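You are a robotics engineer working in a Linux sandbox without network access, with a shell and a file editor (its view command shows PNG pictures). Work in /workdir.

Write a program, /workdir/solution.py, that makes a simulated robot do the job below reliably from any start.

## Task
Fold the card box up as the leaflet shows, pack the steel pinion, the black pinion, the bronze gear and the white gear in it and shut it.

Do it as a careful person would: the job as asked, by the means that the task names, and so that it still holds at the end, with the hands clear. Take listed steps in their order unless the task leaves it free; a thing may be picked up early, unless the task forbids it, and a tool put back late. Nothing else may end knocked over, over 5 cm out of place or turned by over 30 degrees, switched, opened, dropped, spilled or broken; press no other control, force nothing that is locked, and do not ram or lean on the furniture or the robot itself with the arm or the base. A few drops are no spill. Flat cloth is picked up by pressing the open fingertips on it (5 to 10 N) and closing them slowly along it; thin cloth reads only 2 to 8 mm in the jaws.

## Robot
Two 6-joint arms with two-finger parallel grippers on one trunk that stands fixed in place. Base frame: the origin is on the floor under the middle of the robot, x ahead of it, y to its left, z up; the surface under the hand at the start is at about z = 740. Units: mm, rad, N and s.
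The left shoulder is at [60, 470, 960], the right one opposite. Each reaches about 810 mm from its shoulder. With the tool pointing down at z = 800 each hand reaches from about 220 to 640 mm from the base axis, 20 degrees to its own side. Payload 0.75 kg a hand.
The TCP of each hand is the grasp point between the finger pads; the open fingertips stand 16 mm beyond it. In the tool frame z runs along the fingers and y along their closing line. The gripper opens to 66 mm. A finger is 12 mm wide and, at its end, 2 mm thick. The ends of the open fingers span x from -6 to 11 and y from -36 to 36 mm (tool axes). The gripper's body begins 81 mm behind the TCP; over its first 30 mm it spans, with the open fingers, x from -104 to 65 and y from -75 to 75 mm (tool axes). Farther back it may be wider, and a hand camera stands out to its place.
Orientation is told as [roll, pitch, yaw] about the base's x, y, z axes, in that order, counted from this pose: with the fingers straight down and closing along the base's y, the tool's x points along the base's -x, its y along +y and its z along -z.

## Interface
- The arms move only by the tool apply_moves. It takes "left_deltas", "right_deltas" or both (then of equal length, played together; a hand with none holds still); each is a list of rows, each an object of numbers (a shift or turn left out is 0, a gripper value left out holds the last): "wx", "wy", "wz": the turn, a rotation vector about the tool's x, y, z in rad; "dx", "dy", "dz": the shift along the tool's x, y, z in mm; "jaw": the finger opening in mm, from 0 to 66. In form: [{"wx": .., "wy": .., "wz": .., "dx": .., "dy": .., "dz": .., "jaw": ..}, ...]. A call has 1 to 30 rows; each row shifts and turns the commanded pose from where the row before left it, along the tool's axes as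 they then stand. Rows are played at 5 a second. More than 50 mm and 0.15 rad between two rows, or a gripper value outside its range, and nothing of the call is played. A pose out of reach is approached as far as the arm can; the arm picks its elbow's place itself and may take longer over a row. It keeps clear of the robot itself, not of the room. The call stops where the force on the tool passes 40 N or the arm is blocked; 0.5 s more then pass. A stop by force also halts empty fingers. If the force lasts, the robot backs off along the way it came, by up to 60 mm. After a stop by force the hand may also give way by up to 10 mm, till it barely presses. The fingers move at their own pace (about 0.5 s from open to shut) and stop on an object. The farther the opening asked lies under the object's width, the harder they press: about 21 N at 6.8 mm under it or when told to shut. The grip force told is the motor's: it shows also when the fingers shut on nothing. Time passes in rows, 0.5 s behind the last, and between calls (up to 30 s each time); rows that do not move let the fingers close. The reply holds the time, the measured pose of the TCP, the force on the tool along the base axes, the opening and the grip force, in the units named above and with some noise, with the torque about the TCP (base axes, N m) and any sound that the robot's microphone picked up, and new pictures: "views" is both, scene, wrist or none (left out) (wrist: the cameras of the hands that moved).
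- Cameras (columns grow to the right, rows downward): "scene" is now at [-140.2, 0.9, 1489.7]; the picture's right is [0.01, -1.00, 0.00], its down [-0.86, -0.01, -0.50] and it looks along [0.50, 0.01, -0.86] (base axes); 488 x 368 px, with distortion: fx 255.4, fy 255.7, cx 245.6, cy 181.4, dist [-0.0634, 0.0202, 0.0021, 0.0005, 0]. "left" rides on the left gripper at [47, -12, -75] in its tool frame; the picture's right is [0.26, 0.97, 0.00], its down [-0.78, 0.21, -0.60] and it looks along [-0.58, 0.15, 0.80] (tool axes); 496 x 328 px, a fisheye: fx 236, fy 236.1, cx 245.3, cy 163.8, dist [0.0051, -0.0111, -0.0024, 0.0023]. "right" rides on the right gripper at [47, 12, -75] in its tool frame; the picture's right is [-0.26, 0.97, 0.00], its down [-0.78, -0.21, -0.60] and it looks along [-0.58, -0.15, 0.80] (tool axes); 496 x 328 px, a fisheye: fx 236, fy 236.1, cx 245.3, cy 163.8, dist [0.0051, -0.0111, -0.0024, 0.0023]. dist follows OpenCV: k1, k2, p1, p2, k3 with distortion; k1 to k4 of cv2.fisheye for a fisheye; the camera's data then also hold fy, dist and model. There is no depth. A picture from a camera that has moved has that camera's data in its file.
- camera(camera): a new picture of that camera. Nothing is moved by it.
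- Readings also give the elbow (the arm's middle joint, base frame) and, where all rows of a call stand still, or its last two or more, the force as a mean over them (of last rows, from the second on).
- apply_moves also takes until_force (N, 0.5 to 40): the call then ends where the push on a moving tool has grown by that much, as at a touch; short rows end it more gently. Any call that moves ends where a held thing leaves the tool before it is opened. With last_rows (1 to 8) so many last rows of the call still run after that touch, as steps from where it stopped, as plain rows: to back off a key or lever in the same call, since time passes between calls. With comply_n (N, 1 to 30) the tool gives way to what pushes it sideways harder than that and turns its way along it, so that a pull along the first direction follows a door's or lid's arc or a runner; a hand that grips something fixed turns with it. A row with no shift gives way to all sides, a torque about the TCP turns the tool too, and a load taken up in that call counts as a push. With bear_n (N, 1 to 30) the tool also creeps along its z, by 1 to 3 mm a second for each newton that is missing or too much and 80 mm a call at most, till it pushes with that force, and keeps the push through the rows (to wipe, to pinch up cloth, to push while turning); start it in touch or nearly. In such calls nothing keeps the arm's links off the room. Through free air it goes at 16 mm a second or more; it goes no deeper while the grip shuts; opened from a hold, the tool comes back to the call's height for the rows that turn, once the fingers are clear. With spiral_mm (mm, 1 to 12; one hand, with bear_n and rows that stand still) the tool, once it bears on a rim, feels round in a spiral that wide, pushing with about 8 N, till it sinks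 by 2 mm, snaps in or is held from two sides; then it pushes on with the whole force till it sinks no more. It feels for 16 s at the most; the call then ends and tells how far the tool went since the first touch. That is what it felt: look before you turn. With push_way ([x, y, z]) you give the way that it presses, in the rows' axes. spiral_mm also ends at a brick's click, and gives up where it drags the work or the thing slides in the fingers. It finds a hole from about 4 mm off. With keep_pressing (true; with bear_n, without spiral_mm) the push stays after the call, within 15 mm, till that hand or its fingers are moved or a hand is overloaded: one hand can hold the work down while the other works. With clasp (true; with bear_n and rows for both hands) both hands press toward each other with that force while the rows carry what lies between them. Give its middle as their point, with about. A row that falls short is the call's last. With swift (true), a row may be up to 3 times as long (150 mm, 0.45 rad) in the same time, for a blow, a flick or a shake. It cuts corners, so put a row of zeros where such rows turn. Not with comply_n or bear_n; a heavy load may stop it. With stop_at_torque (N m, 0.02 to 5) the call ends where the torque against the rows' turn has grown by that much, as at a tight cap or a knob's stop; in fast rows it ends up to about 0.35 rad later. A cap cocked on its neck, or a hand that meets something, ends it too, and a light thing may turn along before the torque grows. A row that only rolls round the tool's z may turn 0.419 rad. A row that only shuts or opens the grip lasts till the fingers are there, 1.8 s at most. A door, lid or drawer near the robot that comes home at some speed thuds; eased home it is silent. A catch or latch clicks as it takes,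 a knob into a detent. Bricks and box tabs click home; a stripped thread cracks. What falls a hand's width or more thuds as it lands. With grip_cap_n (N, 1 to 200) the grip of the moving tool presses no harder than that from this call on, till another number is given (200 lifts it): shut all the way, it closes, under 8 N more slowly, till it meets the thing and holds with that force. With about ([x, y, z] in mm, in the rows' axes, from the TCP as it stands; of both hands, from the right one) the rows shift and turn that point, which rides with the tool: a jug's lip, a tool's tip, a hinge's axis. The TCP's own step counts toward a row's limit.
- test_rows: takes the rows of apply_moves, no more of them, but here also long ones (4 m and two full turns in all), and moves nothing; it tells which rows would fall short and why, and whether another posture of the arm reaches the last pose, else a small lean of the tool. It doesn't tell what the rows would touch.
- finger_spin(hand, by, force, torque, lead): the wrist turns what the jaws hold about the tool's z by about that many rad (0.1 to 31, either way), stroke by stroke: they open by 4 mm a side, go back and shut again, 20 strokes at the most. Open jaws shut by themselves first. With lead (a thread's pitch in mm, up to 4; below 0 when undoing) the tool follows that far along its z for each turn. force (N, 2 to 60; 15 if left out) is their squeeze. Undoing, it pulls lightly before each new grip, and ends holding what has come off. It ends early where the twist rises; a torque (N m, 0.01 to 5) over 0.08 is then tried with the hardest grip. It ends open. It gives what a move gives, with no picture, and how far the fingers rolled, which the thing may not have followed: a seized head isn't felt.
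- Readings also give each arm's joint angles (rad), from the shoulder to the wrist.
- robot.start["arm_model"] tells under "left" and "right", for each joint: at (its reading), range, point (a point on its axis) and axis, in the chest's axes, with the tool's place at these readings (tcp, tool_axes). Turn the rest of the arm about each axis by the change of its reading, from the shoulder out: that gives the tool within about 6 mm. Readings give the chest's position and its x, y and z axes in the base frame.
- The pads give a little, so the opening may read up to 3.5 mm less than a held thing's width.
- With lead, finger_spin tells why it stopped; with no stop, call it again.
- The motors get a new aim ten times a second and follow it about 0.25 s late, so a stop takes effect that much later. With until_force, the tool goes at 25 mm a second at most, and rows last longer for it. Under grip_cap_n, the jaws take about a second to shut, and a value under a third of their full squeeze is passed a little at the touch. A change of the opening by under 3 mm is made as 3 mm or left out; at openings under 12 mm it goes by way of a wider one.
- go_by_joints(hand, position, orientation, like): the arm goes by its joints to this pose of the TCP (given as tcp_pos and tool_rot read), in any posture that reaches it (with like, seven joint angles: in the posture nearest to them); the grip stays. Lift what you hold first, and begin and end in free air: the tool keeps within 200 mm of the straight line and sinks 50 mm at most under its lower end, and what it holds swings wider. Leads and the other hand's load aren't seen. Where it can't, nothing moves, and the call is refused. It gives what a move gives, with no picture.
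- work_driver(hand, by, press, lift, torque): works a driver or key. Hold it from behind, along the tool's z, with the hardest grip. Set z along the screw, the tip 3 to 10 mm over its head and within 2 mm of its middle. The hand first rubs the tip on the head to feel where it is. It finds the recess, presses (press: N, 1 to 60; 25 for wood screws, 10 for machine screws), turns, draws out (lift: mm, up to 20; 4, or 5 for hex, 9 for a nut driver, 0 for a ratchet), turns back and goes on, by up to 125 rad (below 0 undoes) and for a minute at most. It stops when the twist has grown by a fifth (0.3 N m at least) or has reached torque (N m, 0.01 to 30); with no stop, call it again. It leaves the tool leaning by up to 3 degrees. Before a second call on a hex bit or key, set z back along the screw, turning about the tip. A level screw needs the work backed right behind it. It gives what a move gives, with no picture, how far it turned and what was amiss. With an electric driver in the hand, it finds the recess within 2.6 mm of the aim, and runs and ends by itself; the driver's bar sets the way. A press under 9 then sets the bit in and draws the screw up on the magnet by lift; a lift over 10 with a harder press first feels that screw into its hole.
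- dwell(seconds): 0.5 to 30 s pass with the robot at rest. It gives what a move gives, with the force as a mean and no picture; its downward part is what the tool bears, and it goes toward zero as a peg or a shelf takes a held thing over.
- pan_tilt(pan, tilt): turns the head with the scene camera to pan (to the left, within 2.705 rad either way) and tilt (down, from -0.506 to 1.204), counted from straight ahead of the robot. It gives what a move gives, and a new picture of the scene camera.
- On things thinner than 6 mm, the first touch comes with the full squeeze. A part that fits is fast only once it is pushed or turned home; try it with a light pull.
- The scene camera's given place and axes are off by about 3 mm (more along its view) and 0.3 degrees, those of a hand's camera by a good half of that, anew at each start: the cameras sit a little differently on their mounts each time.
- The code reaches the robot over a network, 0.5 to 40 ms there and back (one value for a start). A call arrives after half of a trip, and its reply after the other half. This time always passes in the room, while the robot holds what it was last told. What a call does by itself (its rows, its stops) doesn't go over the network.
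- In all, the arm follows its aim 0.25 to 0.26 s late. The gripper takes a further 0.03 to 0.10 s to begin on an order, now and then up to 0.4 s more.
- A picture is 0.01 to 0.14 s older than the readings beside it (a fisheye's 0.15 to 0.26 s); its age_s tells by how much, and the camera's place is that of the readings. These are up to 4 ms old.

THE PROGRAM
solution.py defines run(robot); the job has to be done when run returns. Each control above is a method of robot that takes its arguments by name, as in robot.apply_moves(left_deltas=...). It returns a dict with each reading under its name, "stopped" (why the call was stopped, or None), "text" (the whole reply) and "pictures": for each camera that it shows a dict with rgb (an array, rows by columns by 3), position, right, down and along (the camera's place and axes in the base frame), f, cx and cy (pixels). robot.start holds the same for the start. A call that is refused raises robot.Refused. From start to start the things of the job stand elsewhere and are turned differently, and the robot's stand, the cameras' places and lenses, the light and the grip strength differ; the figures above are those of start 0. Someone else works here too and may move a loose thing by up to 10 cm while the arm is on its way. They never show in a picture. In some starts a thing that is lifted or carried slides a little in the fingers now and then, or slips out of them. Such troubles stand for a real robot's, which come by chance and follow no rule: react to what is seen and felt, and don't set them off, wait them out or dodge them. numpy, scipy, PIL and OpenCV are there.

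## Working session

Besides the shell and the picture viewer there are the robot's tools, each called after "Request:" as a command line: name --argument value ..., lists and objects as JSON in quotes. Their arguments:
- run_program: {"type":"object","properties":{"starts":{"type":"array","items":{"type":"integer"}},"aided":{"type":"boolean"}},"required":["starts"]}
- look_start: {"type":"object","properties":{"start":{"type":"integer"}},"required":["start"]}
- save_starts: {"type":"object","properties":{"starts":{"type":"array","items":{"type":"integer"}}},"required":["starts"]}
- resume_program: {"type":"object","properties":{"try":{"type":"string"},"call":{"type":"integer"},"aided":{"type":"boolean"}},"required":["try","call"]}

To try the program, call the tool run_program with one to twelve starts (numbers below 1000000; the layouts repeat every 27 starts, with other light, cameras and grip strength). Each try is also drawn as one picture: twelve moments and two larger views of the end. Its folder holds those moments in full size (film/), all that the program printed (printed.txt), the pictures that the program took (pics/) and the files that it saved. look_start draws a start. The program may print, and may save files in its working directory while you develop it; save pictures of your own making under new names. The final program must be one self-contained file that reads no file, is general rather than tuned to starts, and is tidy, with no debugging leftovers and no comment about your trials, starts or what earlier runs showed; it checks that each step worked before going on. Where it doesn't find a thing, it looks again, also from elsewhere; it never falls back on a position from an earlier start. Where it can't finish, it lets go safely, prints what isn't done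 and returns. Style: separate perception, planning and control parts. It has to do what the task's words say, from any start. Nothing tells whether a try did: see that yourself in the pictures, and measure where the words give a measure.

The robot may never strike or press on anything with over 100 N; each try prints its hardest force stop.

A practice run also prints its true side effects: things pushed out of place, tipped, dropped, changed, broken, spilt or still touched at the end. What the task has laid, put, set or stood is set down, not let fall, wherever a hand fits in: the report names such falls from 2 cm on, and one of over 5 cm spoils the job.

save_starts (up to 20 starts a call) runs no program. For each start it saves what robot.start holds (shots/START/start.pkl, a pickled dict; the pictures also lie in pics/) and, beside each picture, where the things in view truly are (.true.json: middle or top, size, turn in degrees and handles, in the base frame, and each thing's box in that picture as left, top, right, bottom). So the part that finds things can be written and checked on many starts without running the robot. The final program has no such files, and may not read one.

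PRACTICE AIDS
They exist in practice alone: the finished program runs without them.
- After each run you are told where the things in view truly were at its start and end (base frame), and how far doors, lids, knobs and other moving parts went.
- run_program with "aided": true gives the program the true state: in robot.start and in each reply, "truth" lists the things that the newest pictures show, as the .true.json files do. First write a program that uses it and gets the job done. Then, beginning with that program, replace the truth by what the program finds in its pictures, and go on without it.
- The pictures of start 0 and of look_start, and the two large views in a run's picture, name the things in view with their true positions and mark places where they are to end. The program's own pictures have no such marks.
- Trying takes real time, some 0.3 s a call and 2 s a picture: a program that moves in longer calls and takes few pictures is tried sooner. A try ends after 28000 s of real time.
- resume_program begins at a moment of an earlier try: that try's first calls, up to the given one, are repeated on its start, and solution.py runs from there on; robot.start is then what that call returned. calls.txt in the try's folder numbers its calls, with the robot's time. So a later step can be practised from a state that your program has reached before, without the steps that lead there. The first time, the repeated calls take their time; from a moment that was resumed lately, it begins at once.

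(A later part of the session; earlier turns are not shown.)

```bash
cd /workdir && cat src/a_geometry.py; cat dev/dbg.py dev/full.py dev/once.py build.py lg.sh
```

```text
"""Fold a die-cut mailer box, pack four gears in it and shut it.

Parts: geometry (arm, camera and box models), perception, control, plan.
Units are mm and rad; crease angles and tool leans are given in degrees.
"""
from itertools import product

import cv2
import numpy as np
from scipy.ndimage import map_coordinates
from scipy.spatial import cKDTree
from scipy.spatial.transform import Rotation

# ----------------------------------------------------------------------------
# Geometry
# ----------------------------------------------------------------------------
HANDS = ("left", "right")
CAMERAS = ("scene", *HANDS)
TABLE = 740.0
CARD = 2.9
TIP, TIP_X = 16.0, 4.5
EX, EY, EZ = np.eye(3)
TOOL_DOWN = np.diag([-1.0, 1.0, -1.0])
FLANGE = np.array([[0.0, 0, 1], [0, 1, 0], [-1, 0, 0]])


def vec(*values):
    return np.array(values, float)


def unit(v):
    v = np.asarray(v, float)
    return v / np.linalg.norm(v, axis=-1, keepdims=True)


def turn(rotvec):
    return cv2.Rodrigues(np.asarray(rotvec, float))[0]


def rotvec_of(matrix):
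    return Rotation.from_matrix(matrix).as_rotvec()


def frame(rotation=np.eye(3), position=(0, 0, 0)):
    pose = np.eye(4)
    pose[:3, :3], pose[:3, 3] = rotation, position
    return pose


def apply(pose, points):
    return np.asarray(points, float) @ pose[:3, :3].T + pose[:3, 3]


def table_frame(x, y, yaw):
    return frame(turn(EZ * yaw), (x, y, TABLE))


def blend(a, b, share):
    swing = rotvec_of(a[:3, :3].T @ b[:3, :3])
    return frame(a[:3, :3] @ turn(swing * share), a[:3, 3] + share * (b[:3, 3] - a[:3, 3]))


def distance(a, b):
    """Shift and turn between two poses."""
    return (np.linalg.norm(a[:3, 3] - b[:3, 3]),
            np.linalg.norm(rotvec_of(a[:3, :3].T @ b[:3, :3])))


def side_of(hand):
    return 1.0 if hand == "left" else -1.0


def shoulder(hand):
    return vec(60, 470 * side_of(hand), 960)


def forward(hand, q, flaws=np.zeros(15)):
    """Tool pose for the six joint angles. An arm's flaws are the errors of its joint zeros (6),
    its shoulder's place (3) and tilt (2) and its links' lengths and sideways set (4)."""
    sign = -side_of(hand)
    q = q + flaws[:6]
    upper, fore, wrist, aside = flaws[11:]
    r = turn((*flaws[9:11], 0)) @ turn(EZ * sign * q[0]) @ turn(EY * q[1])
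    p = shoulder(hand) + flaws[6:9] + r @ vec(59.5, aside, 300 + upper)
    r = r @ turn(EY * (q[2] - np.pi / 2))
    p = p + (300 + fore) * r[:, 0]
    r = r @ turn(EX * sign * q[3]) @ turn(EY * q[4]) @ turn(EX * sign * q[5])
    return frame(r @ FLANGE, p + (200 + wrist) * r[:, 0])


def jacobian(hand, q, points):
    """How points of the tool (tool axes) move with each joint, in mm per rad."""
    here = apply(forward(hand, q), points)
    return np.array([apply(forward(hand, q + 1e-4 * e), points) - here for e in np.eye(6)]) / 1e-4


def inverse(hand, pose):
    """Joint angles (elbow up) for a tool pose; the arm is stretched if it is too far."""
    sign = -side_of(hand)
    wrist = pose[:3, 3] - 200 * pose[:3, 2] - shoulder(hand)
    azimuth, out = np.arctan2(wrist[1], wrist[0]), np.hypot(wrist[0], wrist[1])
    upper, span = np.hypot(59.5, 300), np.linalg.norm(wrist)
    bend = np.arccos(min(1.0, (upper ** 2 + span ** 2 - 300 ** 2) / (2 * upper * span)))
    rise = np.arctan2(wrist[2], out) + bend
    fore = np.arctan2(wrist[2] - upper * np.sin(rise), out - upper * np.cos(rise))
    q1 = np.arctan2(300, 59.5) - rise
    m = (turn(EZ * azimuth) @ turn(-EY * fore)).T @ pose[:3, :3] @ FLANGE.T
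    return vec(sign * azimuth, q1, np.pi / 2 - fore - q1, sign * np.arctan2(m[1, 0], -m[2, 0]),
               np.arccos(np.clip(m[0, 0], -1, 1)), sign * np.arctan2(m[0, 1], m[0, 2]))


def read_pose(reply, hand):
    rotation = Rotation.from_euler("xyz", reply[hand + "_tool_rot"]).as_matrix()
    return frame(rotation @ TOOL_DOWN, reply[hand + "_tcp_pos"])


def attitude(heading, lean_x=0.0, lean_y=0.0):
    """Tool axes: fingers down, the hand camera looking toward `heading` (0 is +x), then
    leant so that the fingers point toward +x by lean_x and toward +y by lean_y (degrees)."""
    lean = np.radians(vec(lean_y, -lean_x, 0))
    return turn(lean) @ turn(EZ * np.radians(heading)) @ TOOL_DOWN


def tip_pose(point, rotation, across=0.0):
    """Tool pose that puts the middle between the fingertips, or a place `across` it along
    the closing line, at a point."""
    return frame(rotation, np.asarray(point, float) - rotation @ vec(TIP_X, across, TIP))


class Camera:
    """A picture with its lens model and its pose in the base frame."""

    def __init__(self, data):
        u, _, vt = np.linalg.svd(np.array([data["right"], data["down"], data["along"]], float).T)
        self.pose = frame(u @ vt, data["position"])
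        self.focal = vec(data["f"], data.get("fy", data["f"]))
        self.centre = vec(data["cx"], data["cy"])
        self.dist = np.asarray(data.get("dist", np.zeros(5)), float)
        self.fisheye = data.get("model") == "fisheye"
        self.rgb = data["rgb"]

    def _distort(self, ab):
        k, r2 = self.dist, (ab ** 2).sum(-1, keepdims=True)
        a, b = ab[..., :1], ab[..., 1:]
        skew = np.concatenate([2 * k[2] * a * b + k[3] * (r2 + 2 * a * a),
                               k[2] * (r2 + 2 * b * b) + 2 * k[3] * a * b], -1)
        return ab * (1 + r2 * (k[0] + r2 * (k[1] + r2 * k[4]))) + skew

    def _stretch(self, angle):
        k, a2 = self.dist, angle ** 2
        return 1 + a2 * (k[0] + a2 * (k[1] + a2 * (k[2] + a2 * k[3])))

    def project(self, points, pose=None):
        pose = self.pose if pose is None else pose
        local = (np.asarray(points, float) - pose[:3, 3]) @ pose[:3, :3]
        if self.fisheye:
            out = np.maximum(np.linalg.norm(local[..., :2], axis=-1, keepdims=True), 1e-9)
            angle = np.arctan2(out, local[..., 2:])
            flat = local[..., :2] / out * angle * self._stretch(np.minimum(angle, 1.5))
        else:
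            flat = self._distort(np.clip(local[..., :2] / np.maximum(local[..., 2:], 1), -2, 2))
        return flat * self.focal + self.centre


def mirrored(half):
    return half + [(-x, y) for x, y in reversed(half)]


def blank_panels():
    """name: (parent, point on the crease, crease axis, outline) in the flat blank.

    The box frame lies on the table under the middle of the floor panel, with y toward the lid.
    """
    panels = {
        "floor": (None, None, None, mirrored([(81.5, 81.5), (81.5, -81.5)])),
        "front": ("floor", (0, -81.5), -EX, mirrored([(82.5, -81.5), (82.5, -134.7)])),
        "rim": ("front", (0, -134.7), -EX, mirrored([(78.7, -134.7), (78.7, -141.4)])),
        "inner": ("rim", (0, -141.4), -EX, mirrored(
            [(78.5, -141.4), (76.3, -193), (61, -193), (60, -196), (29, -196), (28, -193)])),
        "back": ("floor", (0, 81.5), EX, mirrored([(81.5, 134.6), (81.5, 81.5)])),
        "lid": ("back", (0, 134.6), EX, mirrored([(78, 287.4), (78, 134.6)])),
        "flap": ("lid", (0, 287.4), EX, mirrored([(60.6, 331.5), (72.6, 287.4)])),
    }
    wing = [(77, 279.4), (122, 263.6), (122, 190), (117, 179), (111.7, 169), (105.5, 159.3),
            (99.5, 152), (92.6, 146), (85.7, 141.7), (77, 139.5)]
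    ear = [(84.5, 78.2), (84.5, 138.2), (122.2, 138.2), (132.7, 119), (132.7, 78.2)]
    for name, s in (("far", 1), ("near", -1)):
        side = [(81.5 * s, 78.2), (134.7 * s, 78.2), (134.7 * s, -78.2), (81.5 * s, -78.2)]
        panels[name + " side"] = ("floor", (81.5 * s, 0), -s * EY, side)
        panels[name + " wing"] = ("lid", (77 * s, 0), -s * EY, [(s * x, y) for x, y in wing])
        for end, e in (("back", 1), ("front", -1)):
            panels[f"{name} {end} ear"] = (name + " side", (0, 78.2 * e), e * EX,
                                           [(s * x, e * y) for x, y in ear])
    return panels


PANELS = blank_panels()


class Box:
    """Where the box lies and how far each crease is folded."""

    def __init__(self, place, angles=None):
        self.place = np.array(place, float)
        self.angles = {name: 0.0 for name in PANELS if name != "floor"}
        self.angles.update(angles or {})

    @property
    def pose(self):
        return table_frame(*self.place)

    def folded(self, angles):
        return Box(self.place, {**self.angles, **angles})

    def panel_frames(self):
        """For each panel, the map from the flat blank to the box frame."""
        frames = {"floor": np.eye(4)}
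        for name, (parent, point, axis, _) in PANELS.items():
            if parent:
                pivot, r = vec(*point, CARD / 2), turn(axis * np.radians(self.angles[name]))
                frames[name] = frames[parent] @ frame(r, pivot - r @ pivot)
        return frames


# ---- dev helpers
import pickle, json, os, time, sys, traceback
np.set_printoptions(precision=1, suppress=True, linewidth=200)
TRUE_NAMES={'front':'front wall','rim':'wall top','inner':'inner wall','back':'back wall','lid':'lid','flap':'lid flap','far side':'right side','near side':'left side','far wing':'right lid wing','near wing':'left lid wing','far back ear':'right back ear','near back ear':'left back ear','far front ear':'right front ear','near front ear':'left front ear'}
SHORT={'front':'Fr','rim':'Rim','inner':'In','back':'Bk','lid':'Lid','flap':'Fl','far side':'fS','near side':'nS','far wing':'fW','near wing':'nW','far back ear':'fB','near back ear':'nB','far front ear':'fF','near front ear':'nF'}
GEARS=('steel pinion','black pinion','bronze gear','white gear')
DRY=False
def ints(v): return '('+','.join('%.0f'%x for x in v).replace('-0,','0,').replace('-0)','0)')+')'
class Spy:
    """counts calls, keeps the truth, writes log.txt"""
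    def __init__(s, robot, n=0):
        s.r=robot; s.n=n; s.start=robot.start; s.Refused=robot.Refused; s.truth={}; s.fresh=set(); s.note(robot.start); s.job=None
        s.f=open('log.txt','w'); s.last={}; s.pics=0; s.joints=[]; s.gauge=np.eye(4)
    def log(s,*a): print(*a,file=s.f,flush=True)
    def note(s, r):
        s.t=r.get('t',getattr(s,'t',0))
        if 'truth' in r:
            s.fresh=set()
            for t in r['truth']: s.truth[t['name']]=t; s.fresh.add(t['name'])
    def where(s):
        f=sys._getframe(2); o=[]
        while f:
            if isinstance(f.f_locals.get('self'),Job) and f.f_code.co_name not in('attempt','do','fold','<lambda>'): o.append('%s:%d'%(f.f_code.co_name,f.f_lineno))
            f=f.f_back
        return '<'.join(o[:2])
    def true_box(s):
        return s.gauge@table_frame(*s.place())
    def __getattr__(s, name):
        f=getattr(s.r,name)
        def g(**k):
            w=s.where(); r=f(**k); s.n+=1; s.note(r); job=s.job
            extra=[l for l in r['text'].split('\n') if not l.startswith(('t:','left_','right_','chest','head','truth','stops so far','left joints allow','right joints allow'))] if name!='camera' else []
            if name=='camera': s.pics+=1; name_='pic %s'%k['camera']
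            else: name_=name if name!='apply_moves' else ''
            o='#%d %s %s'%(s.n,w,name_)
            P=s.true_box() if 'card box' in s.truth else job.box.pose if job.box is not None else np.eye(4)
            for h in HANDS:
                a=job.rig.arms[h]
                if h+'_deltas' in k or (name=='dwell' and a.pose[2,3]<TABLE+160):
                    q=inverse(h,read_pose(r,h)); inv=np.linalg.inv(P); t=apply(inv@forward(h,q,a.flaws),(TIP_X,0,TIP)); g=apply(inv@a.target,(TIP_X,0,TIP))
                    o+=' %s%s e%s F%s j%.0f'%(h[0].upper(),ints(t),ints(t-g),ints(r[h+'_ft_force']),r[h+'_opening'])
                    s.joints.append(dict(n=s.n,hand=h,name=name,where=w,q=q,before=a.q.copy(),cmd=inverse(h,a.aim),goal=a.goal.copy(),lead=a.lead.copy(),bias=a.bias.copy(),push=a.push.copy(),rows=len(k.get(h+'_deltas',[])),force=r[h+'_ft_force']))
            print(o,s.changes(),' | '.join(extra)[:130],file=s.f,flush=True)
            return r
        return g
    def angles(s):
        return {k:s.truth['card box '+v]['now'] for k,v in TRUE_NAMES.items() if 'card box '+v in s.truth}
    def place(s):
        t=s.truth['card box']; c=np.array(t['centre'][:2]); yaw=np.radians(t['yaw'])
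        A=[(0,0)];B=[c]
        for n,p in (('front wall',(0,-81.5)),('back wall',(0,81.5)),('left side',(-81.5,0)),('right side',(81.5,0))):
            if 'card box '+n in s.fresh: A.append(p); B.append(s.truth['card box '+n]['pivot'][:2])
        if len(A)>2:
            A=np.array(A,float);B=np.array(B,float);a,b=A-A.mean(0),B-B.mean(0); yaw=np.arctan2((a[:,0]*b[:,1]-a[:,1]*b[:,0]).sum(),(a*b).sum())
            c=B.mean(0)-turn(EZ*yaw)[:2,:2]@A.mean(0)
        return vec(*c,yaw)
    def state(s):
        if 'card box' not in s.truth: return {}
        t=s.truth['card box']; p=s.place()
        o={'box':(p[0],p[1],np.degrees(p[2]),t.get('tilt',0))}
        o.update({SHORT[k]:(v,) for k,v in s.angles().items()})
        o.update({g[:2]:(*s.truth[g]['centre'],s.truth[g].get('tilt',0)) for g in GEARS if g in s.truth})
        return o
    def changes(s):
        o=[]
        for k,v in s.state().items():
            if k not in s.last or np.abs(np.subtract(v,s.last[k])).max()>=1.5: s.last[k]=v; o.append(k+(ints(v) if len(v)>1 else '=%.0f'%v))
        return ' '.join(o)
class Traced(Job):
    def __init__(s,robot):
        super().__init__(robot); robot.job=s; s.spy=robot; s.counts={}
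    def save(s,name):
        d={k:v for k,v in s.__dict__.items() if k not in('rig','spy','scene','box','counts')}
        pickle.dump(dict(n=s.spy.n,job=d,box=(s.box.place,s.box.angles),arms={h:dict(a.__dict__) for h,a in s.rig.arms.items()},
            rig={k:v for k,v in s.rig.__dict__.items() if k not in('robot','arms','reply') and not callable(v)},truth=s.spy.truth,gauge=s.spy.gauge),open('state_%03d.pkl'%s.spy.n,'wb'))
        s.spy.log('== %d t%.0f %s'%(s.spy.n,s.spy.t,name))
    def load(s,st):
        s.__dict__.update(st['job']); s.box=Box(*st['box']); s.rig.__dict__.update(st['rig']); s.spy.truth={**st['truth'],**s.spy.truth}; s.spy.gauge=st['gauge']
        for h,a in s.rig.arms.items(): a.anchored=True; a.__dict__.update(st['arms'][h])
        [s.__dict__.setdefault(k,v) for k,v in (('packed',[]),('fallen',[]),('presses',0))]
    def attempt(s,name,action,done,*a,**k):
        def traced():
            s.save(name); s.counts[name]=s.counts.get(name,0)+1
            if name==STOP_AT or s.counts[name]>(MOST+5 if 'gears' in name else MOST): raise KeyboardInterrupt
            try: action()
            except Failure as e: s.spy.log('!! ',e); raise
        super().attempt(name,traced,done,*a,**k)
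    def look(s,unsure=None):
        before=s.box; shots=[]; pic=s.rig.picture; err=None
        s.rig.picture=lambda *a,**k:(shots.append(pic(*a,**k)),seen.update({n:s.spy.truth[n] for n in s.spy.fresh}),shots[-1])[2]; seen={}
        try: super().look(unsure)
        except Hopeless as e: err=e
        finally: del s.rig.picture
        true=s.spy.angles(); fresh={k:v for k,v in true.items() if 'card box '+TRUE_NAMES[k] in seen}; b=s.box; o='   LOOK (%.0f,%.0f,%.1f)'%(*b.place[:2],np.degrees(b.place[2])); place=None
        if true:
            if (s.spy.gauge==np.eye(4)).all(): s.spy.gauge=b.pose@np.linalg.inv(table_frame(*s.spy.place())); o+=' gauge%s'%ints(10*(b.place-s.spy.place())*(1,1,57))
            T=s.spy.true_box(); place=vec(*T[:2,3],np.arctan2(T[1,0],T[0,0])); d=b.place-place; o+=' err(%.1f,%.1f,%.1f)'%(*d[:2],np.degrees(d[2]))
        s.spy.log(o,' '.join('%s=%.0f%s'%(SHORT[k],v,'[%+.0f%s]'%(v-true[k],'' if k in fresh else '?') if k in true and abs(v-true[k])>3 else '') for k,v in b.angles.items() if abs(v)>0.5 or abs(true.get(k,0))>3),err or '')
        gears={g:apply(s.spy.gauge,s.spy.truth[g]['centre']) for g in GEARS if g in s.spy.truth}
        pickle.dump(dict(views=[{k:v for k,v in x.__dict__.items() if k in('pose','focal','centre','dist','fisheye','rgb','name','q','given')} for x in shots],gains=s.rig.gains,before=(before.place,before.angles),unsure=unsure,place=place,true=true,fresh=list(fresh),gears=gears,doing=s.doing),open('look_%03d.pkl'%s.spy.n,'wb'))
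        if USE_TRUTH: s.box=Box(place if np.abs(d*(1,1,100)).max()>3 else b.place,{**before.angles,**(unsure or {}),**fresh})
        elif err: raise err
USE_TRUTH=False
STOP_AT=None; MOST=3
def script(job):
    if STATE: job.look(); job.fold(); job.pack(); job.close()
    else: job.do()
def run(robot):
    st=min([pickle.load(open(f,'rb')) for f in STATE],key=lambda st:sum(np.abs(st['arms'][h]['q']-inverse(h,read_pose(robot.start,h))).sum() for h in HANDS)) if STATE else None
    spy=Spy(robot,st['n'] if st else 0); job=Traced(spy); t0=time.time()
    if st: job.load(st)
    try: script(job); print('DONE')
    except KeyboardInterrupt: print('stopped at',job.doing)
    except (Failure,Hopeless,robot.Refused) as e: print('Not done:',job.doing,e); job.give_up()
    except Exception: print(traceback.format_exc()[-900:])
    spy.log('end'); pickle.dump(spy.joints,open('joints.pkl','wb'))
    if job.box is not None: job.save('end')
    print('calls',spy.n,'pics',spy.pics,'t %.0f real %.0f'%(spy.t,time.time()-t0),{k.split(' ',1)[1]:v for k,v in job.counts.items() if v>1})

def hand_cloud(jaw):
    P=[]
    def box(x0,x1,y0,y1,z0,z1,s=8):
        g=[np.linspace(a,b,max(2,int(abs(b-a)/s)+1)) for a,b in((x0,x1),(y0,y1),(z0,z1))]
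        G=np.stack(np.meshgrid(*g,indexing='ij'),-1); m=np.zeros(G.shape[:3],bool); m[[0,-1]]=1; m[:,[0,-1]]=1; m[:,:,[0,-1]]=1; P.append(G[m])
    for z in np.linspace(16,-75,24):
        x0=np.interp(-z,[-16,52],[0,-30]); x1=np.interp(-z,[-16,52],[9,28]); yi=np.interp(-z,[-16,55],[0,5]); yo=np.interp(-z,[-16,30,55],[2,21,25])
        for s in (1,-1): box(x0,x1,s*(jaw/2+yi),s*(jaw/2+yo),z,z,6)
    box(-30,20,-76,76,-75,-125); box(-104,-45,-25,25,-88,-132); box(38,62,-25,25,-71,-92); box(-35,35,-35,35,-125,-230); box(-70,-30,-20,20,-110,-140)
    return np.vstack(P)

MOST=1
#!/usr/bin/env python3
# build.py [exp.py [state.pkl ...]] : concatenates src (+ dev helpers and an experiment) into solution.py
import sys,glob,base64,pickle,os
s=''.join(open(f).read() for f in sorted(glob.glob('/workdir/src/*.py')))
if len(sys.argv)>1:
    s+='\n\n'+open('/workdir/dev/dbg.py').read()
    s+='\nSTATE=%r\n'%[os.path.abspath(f) for f in sys.argv[2:]]
    s+=open(sys.argv[1]).read()
compile(s,'solution.py','exec'); open('/workdir/solution.py','w').write(s)
#!/bin/bash
# lg.sh run from to : compact log between call numbers
awk -v a=$2 -v b=$3 '/^#/{n=substr($1,2)+0} n>=a&&n<=b' runs/$1*/log.txt | sed -E 's/(left|right) joints allow a turn about the tool.s z of: \[[^]]*\]( \| )?//g; s/<[a-z_]+:[0-9]+//; s/the commanded pose is now.*//; s/ +$//' | grep -v "pic scene$" | cut -c1-190
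```

```bash
cd /workdir && for d in runs/067_*; do echo "### $d"; awk '/shutting the lid/{f=1} f' $d/log.txt | grep -E "tuck_flap|shut:[0-9]+ |LOOK|!!" | sed -E 's/<[a-z_]+:[0-9]+//; s/(st|bl|br|wh)\([^)]*\) ?//g' | cut -c1-170 | tail -n +3 | head -10; done; for d in runs/067_*; do grep -B12 -m1 "shutting the lid" $d/log.txt | grep LOOK | tail -1; done
```

```text
### runs/067_start172
#544 lower_lid:1645  L(-1,256,74) e(0,0,0) F(-2,0,-8) j55  
#545 lower_lid:1646  L(-1,87,73) e(0,2,0) F(-5,7,6) j55 Bk=90 Lid=13 fB=90 nB=90 
#546 lower_lid:1648  L(-1,67,68) e(0,2,2) F(-8,19,10) j56 R(-1,-85,42) e(-1,2,0) F(-3,-12,-0) j0 Lid=38 fB=92 nB=92 
#547 lower_lid:1648  L(-1,65,66) e(0,2,2) F(-2,14,-3) j55 R(-1,-85,43) e(-1,2,1) F(-2,-11,-1) j0 Lid=46 Fl=61 fB=95 nB=95 
#548 lower_lid:1648  L(-1,62,63) e(0,2,2) F(0,12,-3) j55 R(-2,-85,43) e(-1,2,1) F(-3,-11,-2) j0 Lid=53 
#549 lower_lid:1648  L(-1,61,61) e(0,2,2) F(-1,10,-4) j53 R(-2,-85,43) e(0,1,1) F(-2,-11,-2) j0 Lid=61 
#550 lower_lid:1651  L(-1,61,60) e(0,2,2) F(-1,2,6) j53 R(-1,-127,68) e(1,1,-2) F(8,5,-8) j0 Rim=91 
#551 tuck_flap:1657  R(2,-52,113) e(3,1,-1) F(2,1,5) j66 fB=90 nB=90 
#552 tuck_flap:1657  R(-1,-54,111) e(0,0,-3) F(13,15,-2) j66 Lid=63 
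#553 tuck_flap:1657  R(-2,-53,112) e(-1,0,-2) F(12,16,-2) j66  
### runs/067_start22
#547 lower_lid:1645  L(2,260,62) e(0,-1,-3) F(-5,2,6) j55 R(-1,-85,42) e(-1,0,-0) F(-2,0,-7) j0  
#548 lower_lid:1645  L(3,262,65) e(1,0,1) F(8,-1,-7) j55  
#549 lower_lid:1646  L(1,89,74) e(1,2,1) F(-8,7,5) j55 box(355,9,0,0) Bk=90 Lid=9 fB=90 
#550 lower_lid:1648  L(1,67,67) e(0,2,1) F(-10,19,8) j56 R(0,-85,45) e(0,2,3) F(-1,-9,-6) j0 Lid=39 
#551 lower_lid:1648  L(1,64,65) e(1,2,1) F(-1,10,-5) j55 R(0,-85,45) e(1,2,3) F(0,-9,-7) j0 Lid=46 fB=93 
#552 lower_lid:1648  L(1,62,63) e(0,1,2) F(-2,12,-3) j56 R(0,-85,46) e(1,2,4) F(0,-8,-7) j0 Lid=54 
#553 lower_lid:1648  L(0,61,60) e(1,2,2) F(-3,13,-4) j54 R(0,-85,46) e(1,2,4) F(0,-8,-7) j0 Lid=62 
#554 lower_lid:1651  L(0,61,60) e(2,2,1) F(-3,4,6) j53 R(-1,-128,70) e(0,1,-0) F(8,6,-7) j0  
#555 tuck_flap:1657  R(0,-55,110) e(1,-2,-4) F(2,2,4) j66  
#556 tuck_flap:1657  R(-1,-54,112) e(0,-1,-2) F(-10,-12,-0) j66 fB=91 
### runs/067_start229
#571 lower_lid:1645  R(-1,-85,41) e(0,-1,-1) F(0,-2,0) j0 box(357,19,1,0) 
#572 lower_lid:1646  L(-2,84,70) e(0,1,-3) F(-6,8,6) j58 Bk=90 Lid=18 fB=90 
#573 lower_lid:1648  L(-3,66,64) e(-1,1,-1) F(-8,18,8) j58 R(0,-85,45) e(0,1,3) F(2,-9,-6) j0 Lid=41 fB=92 
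#574 lower_lid:1648  L(-3,64,62) e(-1,0,-2) F(-1,11,-8) j57 R(0,-85,45) e(1,1,3) F(2,-8,-8) j0 Lid=50 
#575 lower_lid:1648  L(-3,62,59) e(-1,1,-2) F(-3,12,-5) j55 R(-1,-85,45) e(0,1,3) F(2,-8,-8) j0 Lid=58 
#576 lower_lid:1648  L(-4,60,56) e(-2,1,-2) F(-1,10,-6) j55 R(-1,-85,45) e(1,1,3) F(3,-6,-8) j0 Lid=66 
#577 lower_lid:1651  L(-4,61,56) e(-1,1,-3) F(2,-1,5) j54 R(-3,-126,70) e(-1,1,-0) F(8,7,-7) j0  
#578 tuck_flap:1657  R(-1,-54,110) e(1,-2,-4) F(2,1,4) j63 fB=90 
#579 tuck_flap:1657  R(-3,-53,110) e(-1,0,-4) F(5,6,-6) j63 Lid=67 
#580 tuck_flap:1657  R(-3,-53,113) e(-1,0,-1) F(1,1,-6) j63  
### runs/067_start30
#548 lower_lid:1645  R(0,-84,44) e(2,0,2) F(2,0,-8) j0 
#549 lower_lid:1645  R(-1,-84,43) e(0,0,1) F(-1,-1,2) j0 box(346,13,0,0) 
#550 lower_lid:1646  L(0,87,69) e(1,2,-3) F(-6,8,6) j56 Bk=90 Lid=17 fB=90 nB=90 
#551 lower_lid:1648  L(1,69,64) e(3,2,-2) F(-7,17,7) j57 R(-2,-83,43) e(0,1,1) F(-1,-9,1) j0 Lid=42 
#552 lower_lid:1648  L(0,67,62) e(3,1,-2) F(-1,12,-4) j56 R(-2,-83,43) e(0,0,1) F(-2,-10,0) j0 Lid=51 fB=92 nB=92 
#553 lower_lid:1648  L(1,64,60) e(3,0,-2) F(-1,11,-4) j56 R(-2,-83,44) e(0,1,2) F(-1,-10,0) j0 Lid=59 
#554 lower_lid:1648  L(1,63,57) e(3,1,-2) F(-1,12,-4) j54 R(-3,-83,43) e(0,1,1) F(0,-10,0) j0 box(347,12,1,0) Lid=67 
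#555 lower_lid:1651  L(1,63,56) e(3,1,-2) F(0,0,7) j54 R(-4,-124,70) e(0,1,0) F(8,7,-8) j0  
#556 tuck_flap:1657  R(-5,-53,111) e(-2,-3,-2) F(1,4,5) j63 Lid=69 fB=90 nB=90 
#557 tuck_flap:1657  R(-4,-51,111) e(-1,-1,-2) F(-11,-14,-2) j63  
### runs/067_start32
#558 lower_lid:1645  R(1,-85,40) e(0,-1,-2) F(9,6,-8) j0  
#559 lower_lid:1645  R(0,-85,41) e(0,0,-1) F(4,1,-1) j0 
#560 lower_lid:1646  L(-2,86,70) e(-1,2,-3) F(-7,6,5) j57 box(365,27,1,0) Bk=90 Lid=16 fB=90 
#561 lower_lid:1648  L(-2,67,64) e(-3,2,-2) F(-8,17,7) j58 R(-1,-84,44) e(-2,2,2) F(0,-8,-7) j0 Lid=41 
#562 lower_lid:1648  L(-3,65,62) e(-3,2,-2) F(-2,13,-5) j58 R(0,-84,44) e(-1,2,2) F(2,-8,-8) j0 Lid=49 fB=92 
#563 lower_lid:1648  L(-3,63,59) e(-2,2,-2) F(-1,11,-6) j55 R(-1,-84,44) e(-1,2,2) F(2,-7,-8) j0 Lid=58 
#564 lower_lid:1648  L(-3,61,56) e(-2,1,-2) F(0,11,-5) j55 R(-1,-84,45) e(0,2,3) F(2,-8,-7) j0 Lid=66 
#565 lower_lid:1651  L(-3,63,56) e(-1,2,-3) F(-2,1,4) j53 R(-2,-124,70) e(0,3,0) F(8,7,-7) j0 box(366,27,1,0) fB=90 
#566 tuck_flap:1657  R(4,-51,127) e(5,2,13) F(3,4,3) j66  
#567 tuck_flap:1657  R(-3,-53,101) e(-1,-1,-13) F(-2,-4,2) j66  
### runs/067_start41
#519 lower_lid:1645  R(-1,-85,41) e(-1,-1,-1) F(9,6,-8) j0  
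#520 lower_lid:1646  L(-3,89,73) e(-1,3,-1) F(-6,8,6) j58 Bk=90 Lid=11 fB=90 
#521 lower_lid:1648  L(-3,68,66) e(-2,2,0) F(-10,18,8) j56 R(-1,-84,43) e(-1,1,1) F(-1,-9,-1) j0 box(360,13,1,0) Lid=40 fB=92 
#522 lower_lid:1648  L(-3,66,64) e(-2,2,0) F(0,11,-7) j56 R(-2,-84,44) e(-1,1,2) F(2,-6,-6) j0 Lid=48 
#523 lower_lid:1648  L(-4,64,62) e(-2,1,1) F(-2,11,-5) j56 R(-2,-84,44) e(0,1,2) F(3,-7,-7) j0 Lid=55 
#524 lower_lid:1648  L(-4,62,59) e(-3,1,0) F(0,11,-4) j54 R(-1,-84,45) e(0,1,3) F(2,-8,-6) j0 Lid=63 
#525 lower_lid:1651  L(-4,63,59) e(-2,2,0) F(-2,0,4) j53 R(-2,-126,69) e(-1,1,-1) F(8,6,-7) j0 fB=90 
#526 tuck_flap:1657  R(-2,-54,110) e(0,-2,-4) F(-3,-3,3) j63  
#527 tuck_flap:1657  R(1,-52,116) e(2,0,2) F(-1,-3,-1) j63  
#528 tuck_flap:1659  R(-2,-53,103) e(-1,-1,-3) F(12,17,-0) j56 Lid=65 
### runs/067_start47
#527 lower_lid:1645  L(0,264,63) e(1,0,0) F(-2,-1,-8) j56  
#528 lower_lid:1646  L(1,93,73) e(2,3,-1) F(-6,6,6) j56 Bk=90 Lid=4 fB=90 
#529 lower_lid:1648  L(0,66,68) e(1,1,2) F(-8,14,6) j56 R(0,-84,43) e(-1,2,1) F(2,-7,-3) j0 box(353,12,-1,0) Lid=37 
#530 lower_lid:1648  L(1,64,64) e(1,1,1) F(0,7,-6) j56 R(0,-83,43) e(-1,2,1) F(1,-5,-4) j0 Lid=46 
#531 lower_lid:1648  L(0,61,62) e(1,0,1) F(0,8,-5) j56 R(0,-83,44) e(-1,2,2) F(2,-6,-6) j0 Lid=53 
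#532 lower_lid:1648  L(1,60,59) e(1,1,1) F(0,8,-5) j54 R(0,-84,44) e(-1,2,2) F(2,-6,-7) j0 Lid=61 
#533 lower_lid:1651  L(2,62,59) e(3,2,0) F(1,-2,6) j53 R(0,-126,69) e(-1,1,-1) F(7,6,-8) j0  
#534 tuck_flap:1657  R(-1,-54,111) e(-1,-1,-3) F(2,4,4) j66  
#535 tuck_flap:1657  R(0,-53,113) e(-1,0,-1) F(-12,-14,-0) j66  
#536 tuck_flap:1659  R(-1,-54,104) e(-1,-1,-2) F(11,17,-1) j56 Lid=65 
### runs/067_start51
#546 lower_lid:1645  L(-1,260,68) e(1,0,-1) F(-4,1,4) j55  
#547 lower_lid:1646  L(-1,91,72) e(0,2,-1) F(-7,8,5) j55 Bk=90 Lid=10 fB=90 
#548 lower_lid:1648  L(-1,68,66) e(0,2,1) F(-11,21,8) j56 R(2,-83,42) e(1,1,0) F(-1,-9,-4) j0 box(360,8,0,0) Lid=39 fB=92 
#549 lower_lid:1648  L(-1,66,65) e(0,1,1) F(-2,14,-4) j56 R(2,-84,43) e(1,1,1) F(2,-8,-6) j0 Lid=46 fB=95 
#550 lower_lid:1648  L(-1,64,63) e(0,1,1) F(-1,12,-4) j56 R(2,-83,43) e(1,1,1) F(1,-8,-5) j0 Lid=54 
#551 lower_lid:1648  L(-2,62,59) e(-1,1,1) F(-1,10,-4) j54 R(2,-83,43) e(1,1,1) F(0,-8,-6) j0 Lid=62 
#552 lower_lid:1651  L(-1,63,59) e(0,1,1) F(0,3,6) j53 R(2,-125,70) e(0,0,-0) F(6,5,-7) j0 fB=93 
#553 tuck_flap:1657  R(0,-53,113) e(-1,-2,-1) F(0,-1,4) j66 fB=90 
#554 tuck_flap:1659  R(0,-51,105) e(-1,0,-1) F(10,15,-0) j57 Lid=65 
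#555 tuck_flap:1660  R(-1,-38,101) e(-2,2,1) F(9,8,-3) j37 Bk=89 Lid=68 Fl=122 
### runs/067_start55
#538 lower_lid:1646  L(1,86,72) e(2,1,-1) F(-7,7,4) j56 Bk=90 Lid=15 fB=90 
#539 lower_lid:1648  L(1,68,66) e(2,2,0) F(-10,21,10) j56 R(2,-83,43) e(1,2,1) F(5,-6,-5) j0 box(355,8,1,0) Lid=38 fB=93 
#540 lower_lid:1648  L(1,66,64) e(3,1,1) F(-1,13,-5) j56 R(2,-83,43) e(1,2,1) F(5,-8,-4) j0 Lid=46 fB=98 
#541 lower_lid:1648  L(1,63,62) e(3,1,1) F(0,12,-5) j56 R(2,-83,43) e(1,2,1) F(4,-7,-7) j0 Lid=53 
#542 lower_lid:1648  L(1,62,59) e(3,2,1) F(-1,13,-4) j54 R(1,-83,43) e(1,2,1) F(5,-7,-6) j0 Lid=61 
#543 lower_lid:1651  L(1,63,59) e(3,2,0) F(2,1,4) j54 R(1,-125,71) e(0,1,1) F(8,6,-7) j0 fB=93 
#544 tuck_flap:1657  R(0,-52,114) e(0,-1,1) F(2,3,5) j66 fB=90 
#545 tuck_flap:1659  R(-1,-52,106) e(-1,-1,0) F(8,11,-2) j57 Lid=64 
#546 tuck_flap:1660  R(-3,-38,102) e(-3,3,2) F(10,8,-3) j37 Fl=120 
#547 tuck_flap:1661  R(-3,-47,73) e(-3,2,4) F(2,-1,5) j38 Lid=77 Fl=115 
### runs/067_start63
#573 lower_lid:1645  R(0,-88,40) e(-1,0,-2) F(5,4,-8) j0  
#574 lower_lid:1645  R(2,-88,42) e(0,0,-0) F(3,4,-7) j0  
#575 lower_lid:1646  L(2,85,69) e(2,2,-3) F(-8,8,5) j56 box(361,16,-1,0) Bk=90 Lid=19 fB=90 nB=90 
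#576 lower_lid:1648  L(1,68,63) e(2,2,-2) F(-10,18,8) j56 R(0,-85,44) e(0,1,2) F(-1,-9,1) j0 Lid=43 Fl=63 
#577 lower_lid:1648  L(2,66,62) e(2,2,-2) F(-1,11,-5) j56 R(1,-85,44) e(0,1,2) F(-1,-8,-1) j0 Lid=51 fB=92 nB=92 
#578 lower_lid:1648  L(1,63,60) e(2,2,-2) F(0,11,-3) j56 R(1,-84,44) e(0,1,2) F(0,-8,-1) j0 Lid=59 
#579 lower_lid:1648  L(1,62,57) e(1,2,-2) F(0,12,-4) j54 R(1,-85,45) e(0,1,3) F(0,-8,-1) j0 Lid=67 
#580 lower_lid:1651  L(-1,64,54) e(-1,4,-4) F(4,-3,2) j54 R(2,-124,69) e(2,4,-1) F(7,6,-8) j0 Lid=70 fB=90 nB=90 
#581 tuck_flap:1657  R(-1,-51,112) e(-2,2,-2) F(2,3,4) j66  
#582 tuck_flap:1657  R(1,-53,111) e(0,0,-3) F(2,3,-4) j66  
### runs/067_start77
#537 lower_lid:1646  L(-1,84,71) e(0,2,-1) F(-7,6,5) j55 box(361,6,1,0) Bk=90 Lid=17 fB=90 
#538 lower_lid:1648  L(-1,67,65) e(0,2,-0) F(-9,18,7) j57 R(-1,-84,44) e(1,3,2) F(3,-5,-7) j0 Lid=40 
#539 lower_lid:1648  L(-1,65,63) e(0,2,-0) F(-2,13,-4) j56 R(0,-83,44) e(2,2,2) F(4,-5,-6) j0 Lid=48 fB=93 
#540 lower_lid:1648  L(-1,63,61) e(0,1,-0) F(-3,13,-4) j56 R(0,-84,44) e(2,2,2) F(4,-6,-6) j0 Lid=55 
#541 lower_lid:1648  L(-1,61,58) e(1,1,-0) F(-2,12,-5) j55 R(-1,-84,44) e(2,2,2) F(2,-5,-7) j0 Lid=63 
#542 lower_lid:1651  L(-2,61,58) e(1,2,-1) F(-2,2,6) j54 R(0,-127,71) e(2,1,1) F(8,6,-7) j0  
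#543 tuck_flap:1657  R(-2,-54,112) e(0,-1,-2) F(3,4,4) j63 fB=91 
#544 tuck_flap:1659  R(-2,-54,104) e(0,-1,-2) F(10,15,-2) j57 Lid=66 
#545 tuck_flap:1660  R(-3,-40,100) e(-1,2,0) F(11,8,-3) j37 Fl=121 
#546 tuck_flap:1661  R(-3,-48,70) e(-1,3,1) F(3,0,4) j37 Bk=89 Lid=80 Fl=114 
### runs/067_start8
#578 lower_lid:1645  R(0,-85,41) e(1,0,-1) F(-2,-2,-1) j0  
#579 lower_lid:1645  L(1,262,65) e(1,0,0) F(7,-1,-8) j56  
#580 lower_lid:1646  L(1,90,72) e(1,2,-2) F(-7,7,6) j56 Bk=90 Lid=9 fB=90 
#581 lower_lid:1648  L(0,68,66) e(0,2,0) F(-11,19,10) j56 R(1,-84,44) e(1,2,2) F(1,-9,-6) j0 box(361,15,0,0) Lid=40 
#582 lower_lid:1648  L(0,65,63) e(0,2,-0) F(-2,13,-5) j56 R(1,-84,44) e(1,2,2) F(0,-10,-7) j0 Lid=48 fB=93 
#583 lower_lid:1648  L(0,63,61) e(0,1,0) F(-2,12,-4) j56 R(1,-84,45) e(1,2,3) F(1,-8,-6) j0 Lid=56 
#584 lower_lid:1648  L(0,61,58) e(1,1,-0) F(1,10,-3) j54 R(0,-84,45) e(1,2,3) F(1,-9,-6) j0 Lid=64 
#585 lower_lid:1651  L(0,62,58) e(1,2,-0) F(0,0,4) j54 R(-1,-126,68) e(0,1,-2) F(7,5,-7) j0  
#586 tuck_flap:1657  R(-3,-54,114) e(-2,-1,1) F(1,3,5) j66 fB=90 
#587 tuck_flap:1659  R(-3,-54,103) e(-2,-2,-3) F(10,13,-2) j57  
   LOOK (364,15,0.1) err(0.3,0.5,0.2) Fr=88 Rim=90 In=90 Bk=34 Lid=4 Fl=62 fS=90 fW=91 fB=88 fF=83[-7?] nS=89 nW=89 nB=87 nF=87 
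   LOOK (359,9,-0.3) err(1.1,-1.3,-1.0) Fr=87 Rim=90 In=90 Bk=33 Lid=2 Fl=63 fS=90 fW=94 fB=89 fF=82[-8?] nS=89 nW=89 nB=87 nF=82[-7?] 
   LOOK (358,17,1.0) err(-0.9,-0.2,-0.1) Fr=88 Rim=90 In=90 Bk=35 Lid=8 Fl=62 fS=91 fW=91 fB=90[+4?] fF=82[-8?] nS=91 nW=89 nB=87 nF=87 
   LOOK (348,11,0.2) err(0.0,0.7,0.2) Fr=89 Rim=90 In=90 Bk=31 Lid=7 Fl=64 fS=92 fW=91 fB=89[+3?] fF=83[-7?] nS=91 nW=89 nB=87 nF=87 
   LOOK (369,26,0.9) err(0.3,-0.2,-0.5) Fr=89 Rim=89 In=90 Bk=34 Lid=7 Fl=62 fS=90 fW=92 fB=89 fF=84[-6?] nS=91 nW=89 nB=87 nF=87 
   LOOK (363,12,0.6) err(0.4,-0.5,0.1) Fr=88 Rim=89 In=90 Bk=32 Lid=4 Fl=62 fS=92 fW=92 fB=89[+3?] fF=83[-7?] nS=88 nW=89 nB=87 nF=87[-3?] 
   LOOK (356,11,-0.8) err(0.0,-0.3,0.1) Fr=89 Rim=90 In=90 Bk=34 Fl=62 fS=91 fW=92 fB=88 fF=84[-6?] nS=90 nW=89 nB=87 nF=84[-5?] 
   LOOK (357,9,-0.2) err(1.0,0.9,0.4) Fr=87 Rim=90 In=90 Bk=34 Lid=2 Fl=62 fS=92 fW=93 fB=91[+4?] fF=82[-8?] nS=88 nW=89 nB=87 nF=85[-5?] 
   LOOK (358,8,0.8) err(0.9,0.7,1.0) Fr=87 Rim=90 In=90 Bk=34 Lid=7 Fl=63 fS=91 fW=92 fB=90[+4?] fF=82[-7?] nS=90 nW=89 nB=87 nF=87[-3?] 
   LOOK (359,15,-0.9) err(1.5,0.1,0.7) Fr=88 Rim=90 In=90 Bk=31 Lid=8 Fl=63 fS=91 fW=92 fB=90[+4?] fF=83[-7?] nS=89 nW=89 nB=88 nF=87 
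   LOOK (360,7,0.4) err(-0.1,0.5,0.1) Fr=87 Rim=89 In=90 Bk=29 Lid=9 Fl=63 fS=92 fW=93 fB=89 fF=82[-8?] nS=89 nW=89 nB=87 nF=87 
   LOOK (363,12,-0.2) err(0.6,-0.1,-0.5) Fr=87 Rim=89 In=90 Bk=33 Lid=1 Fl=63 fS=91 fW=91 fB=89[+3?] fF=82[-7?] nS=89 nW=89 nB=87 nF=82[-7?] 
```

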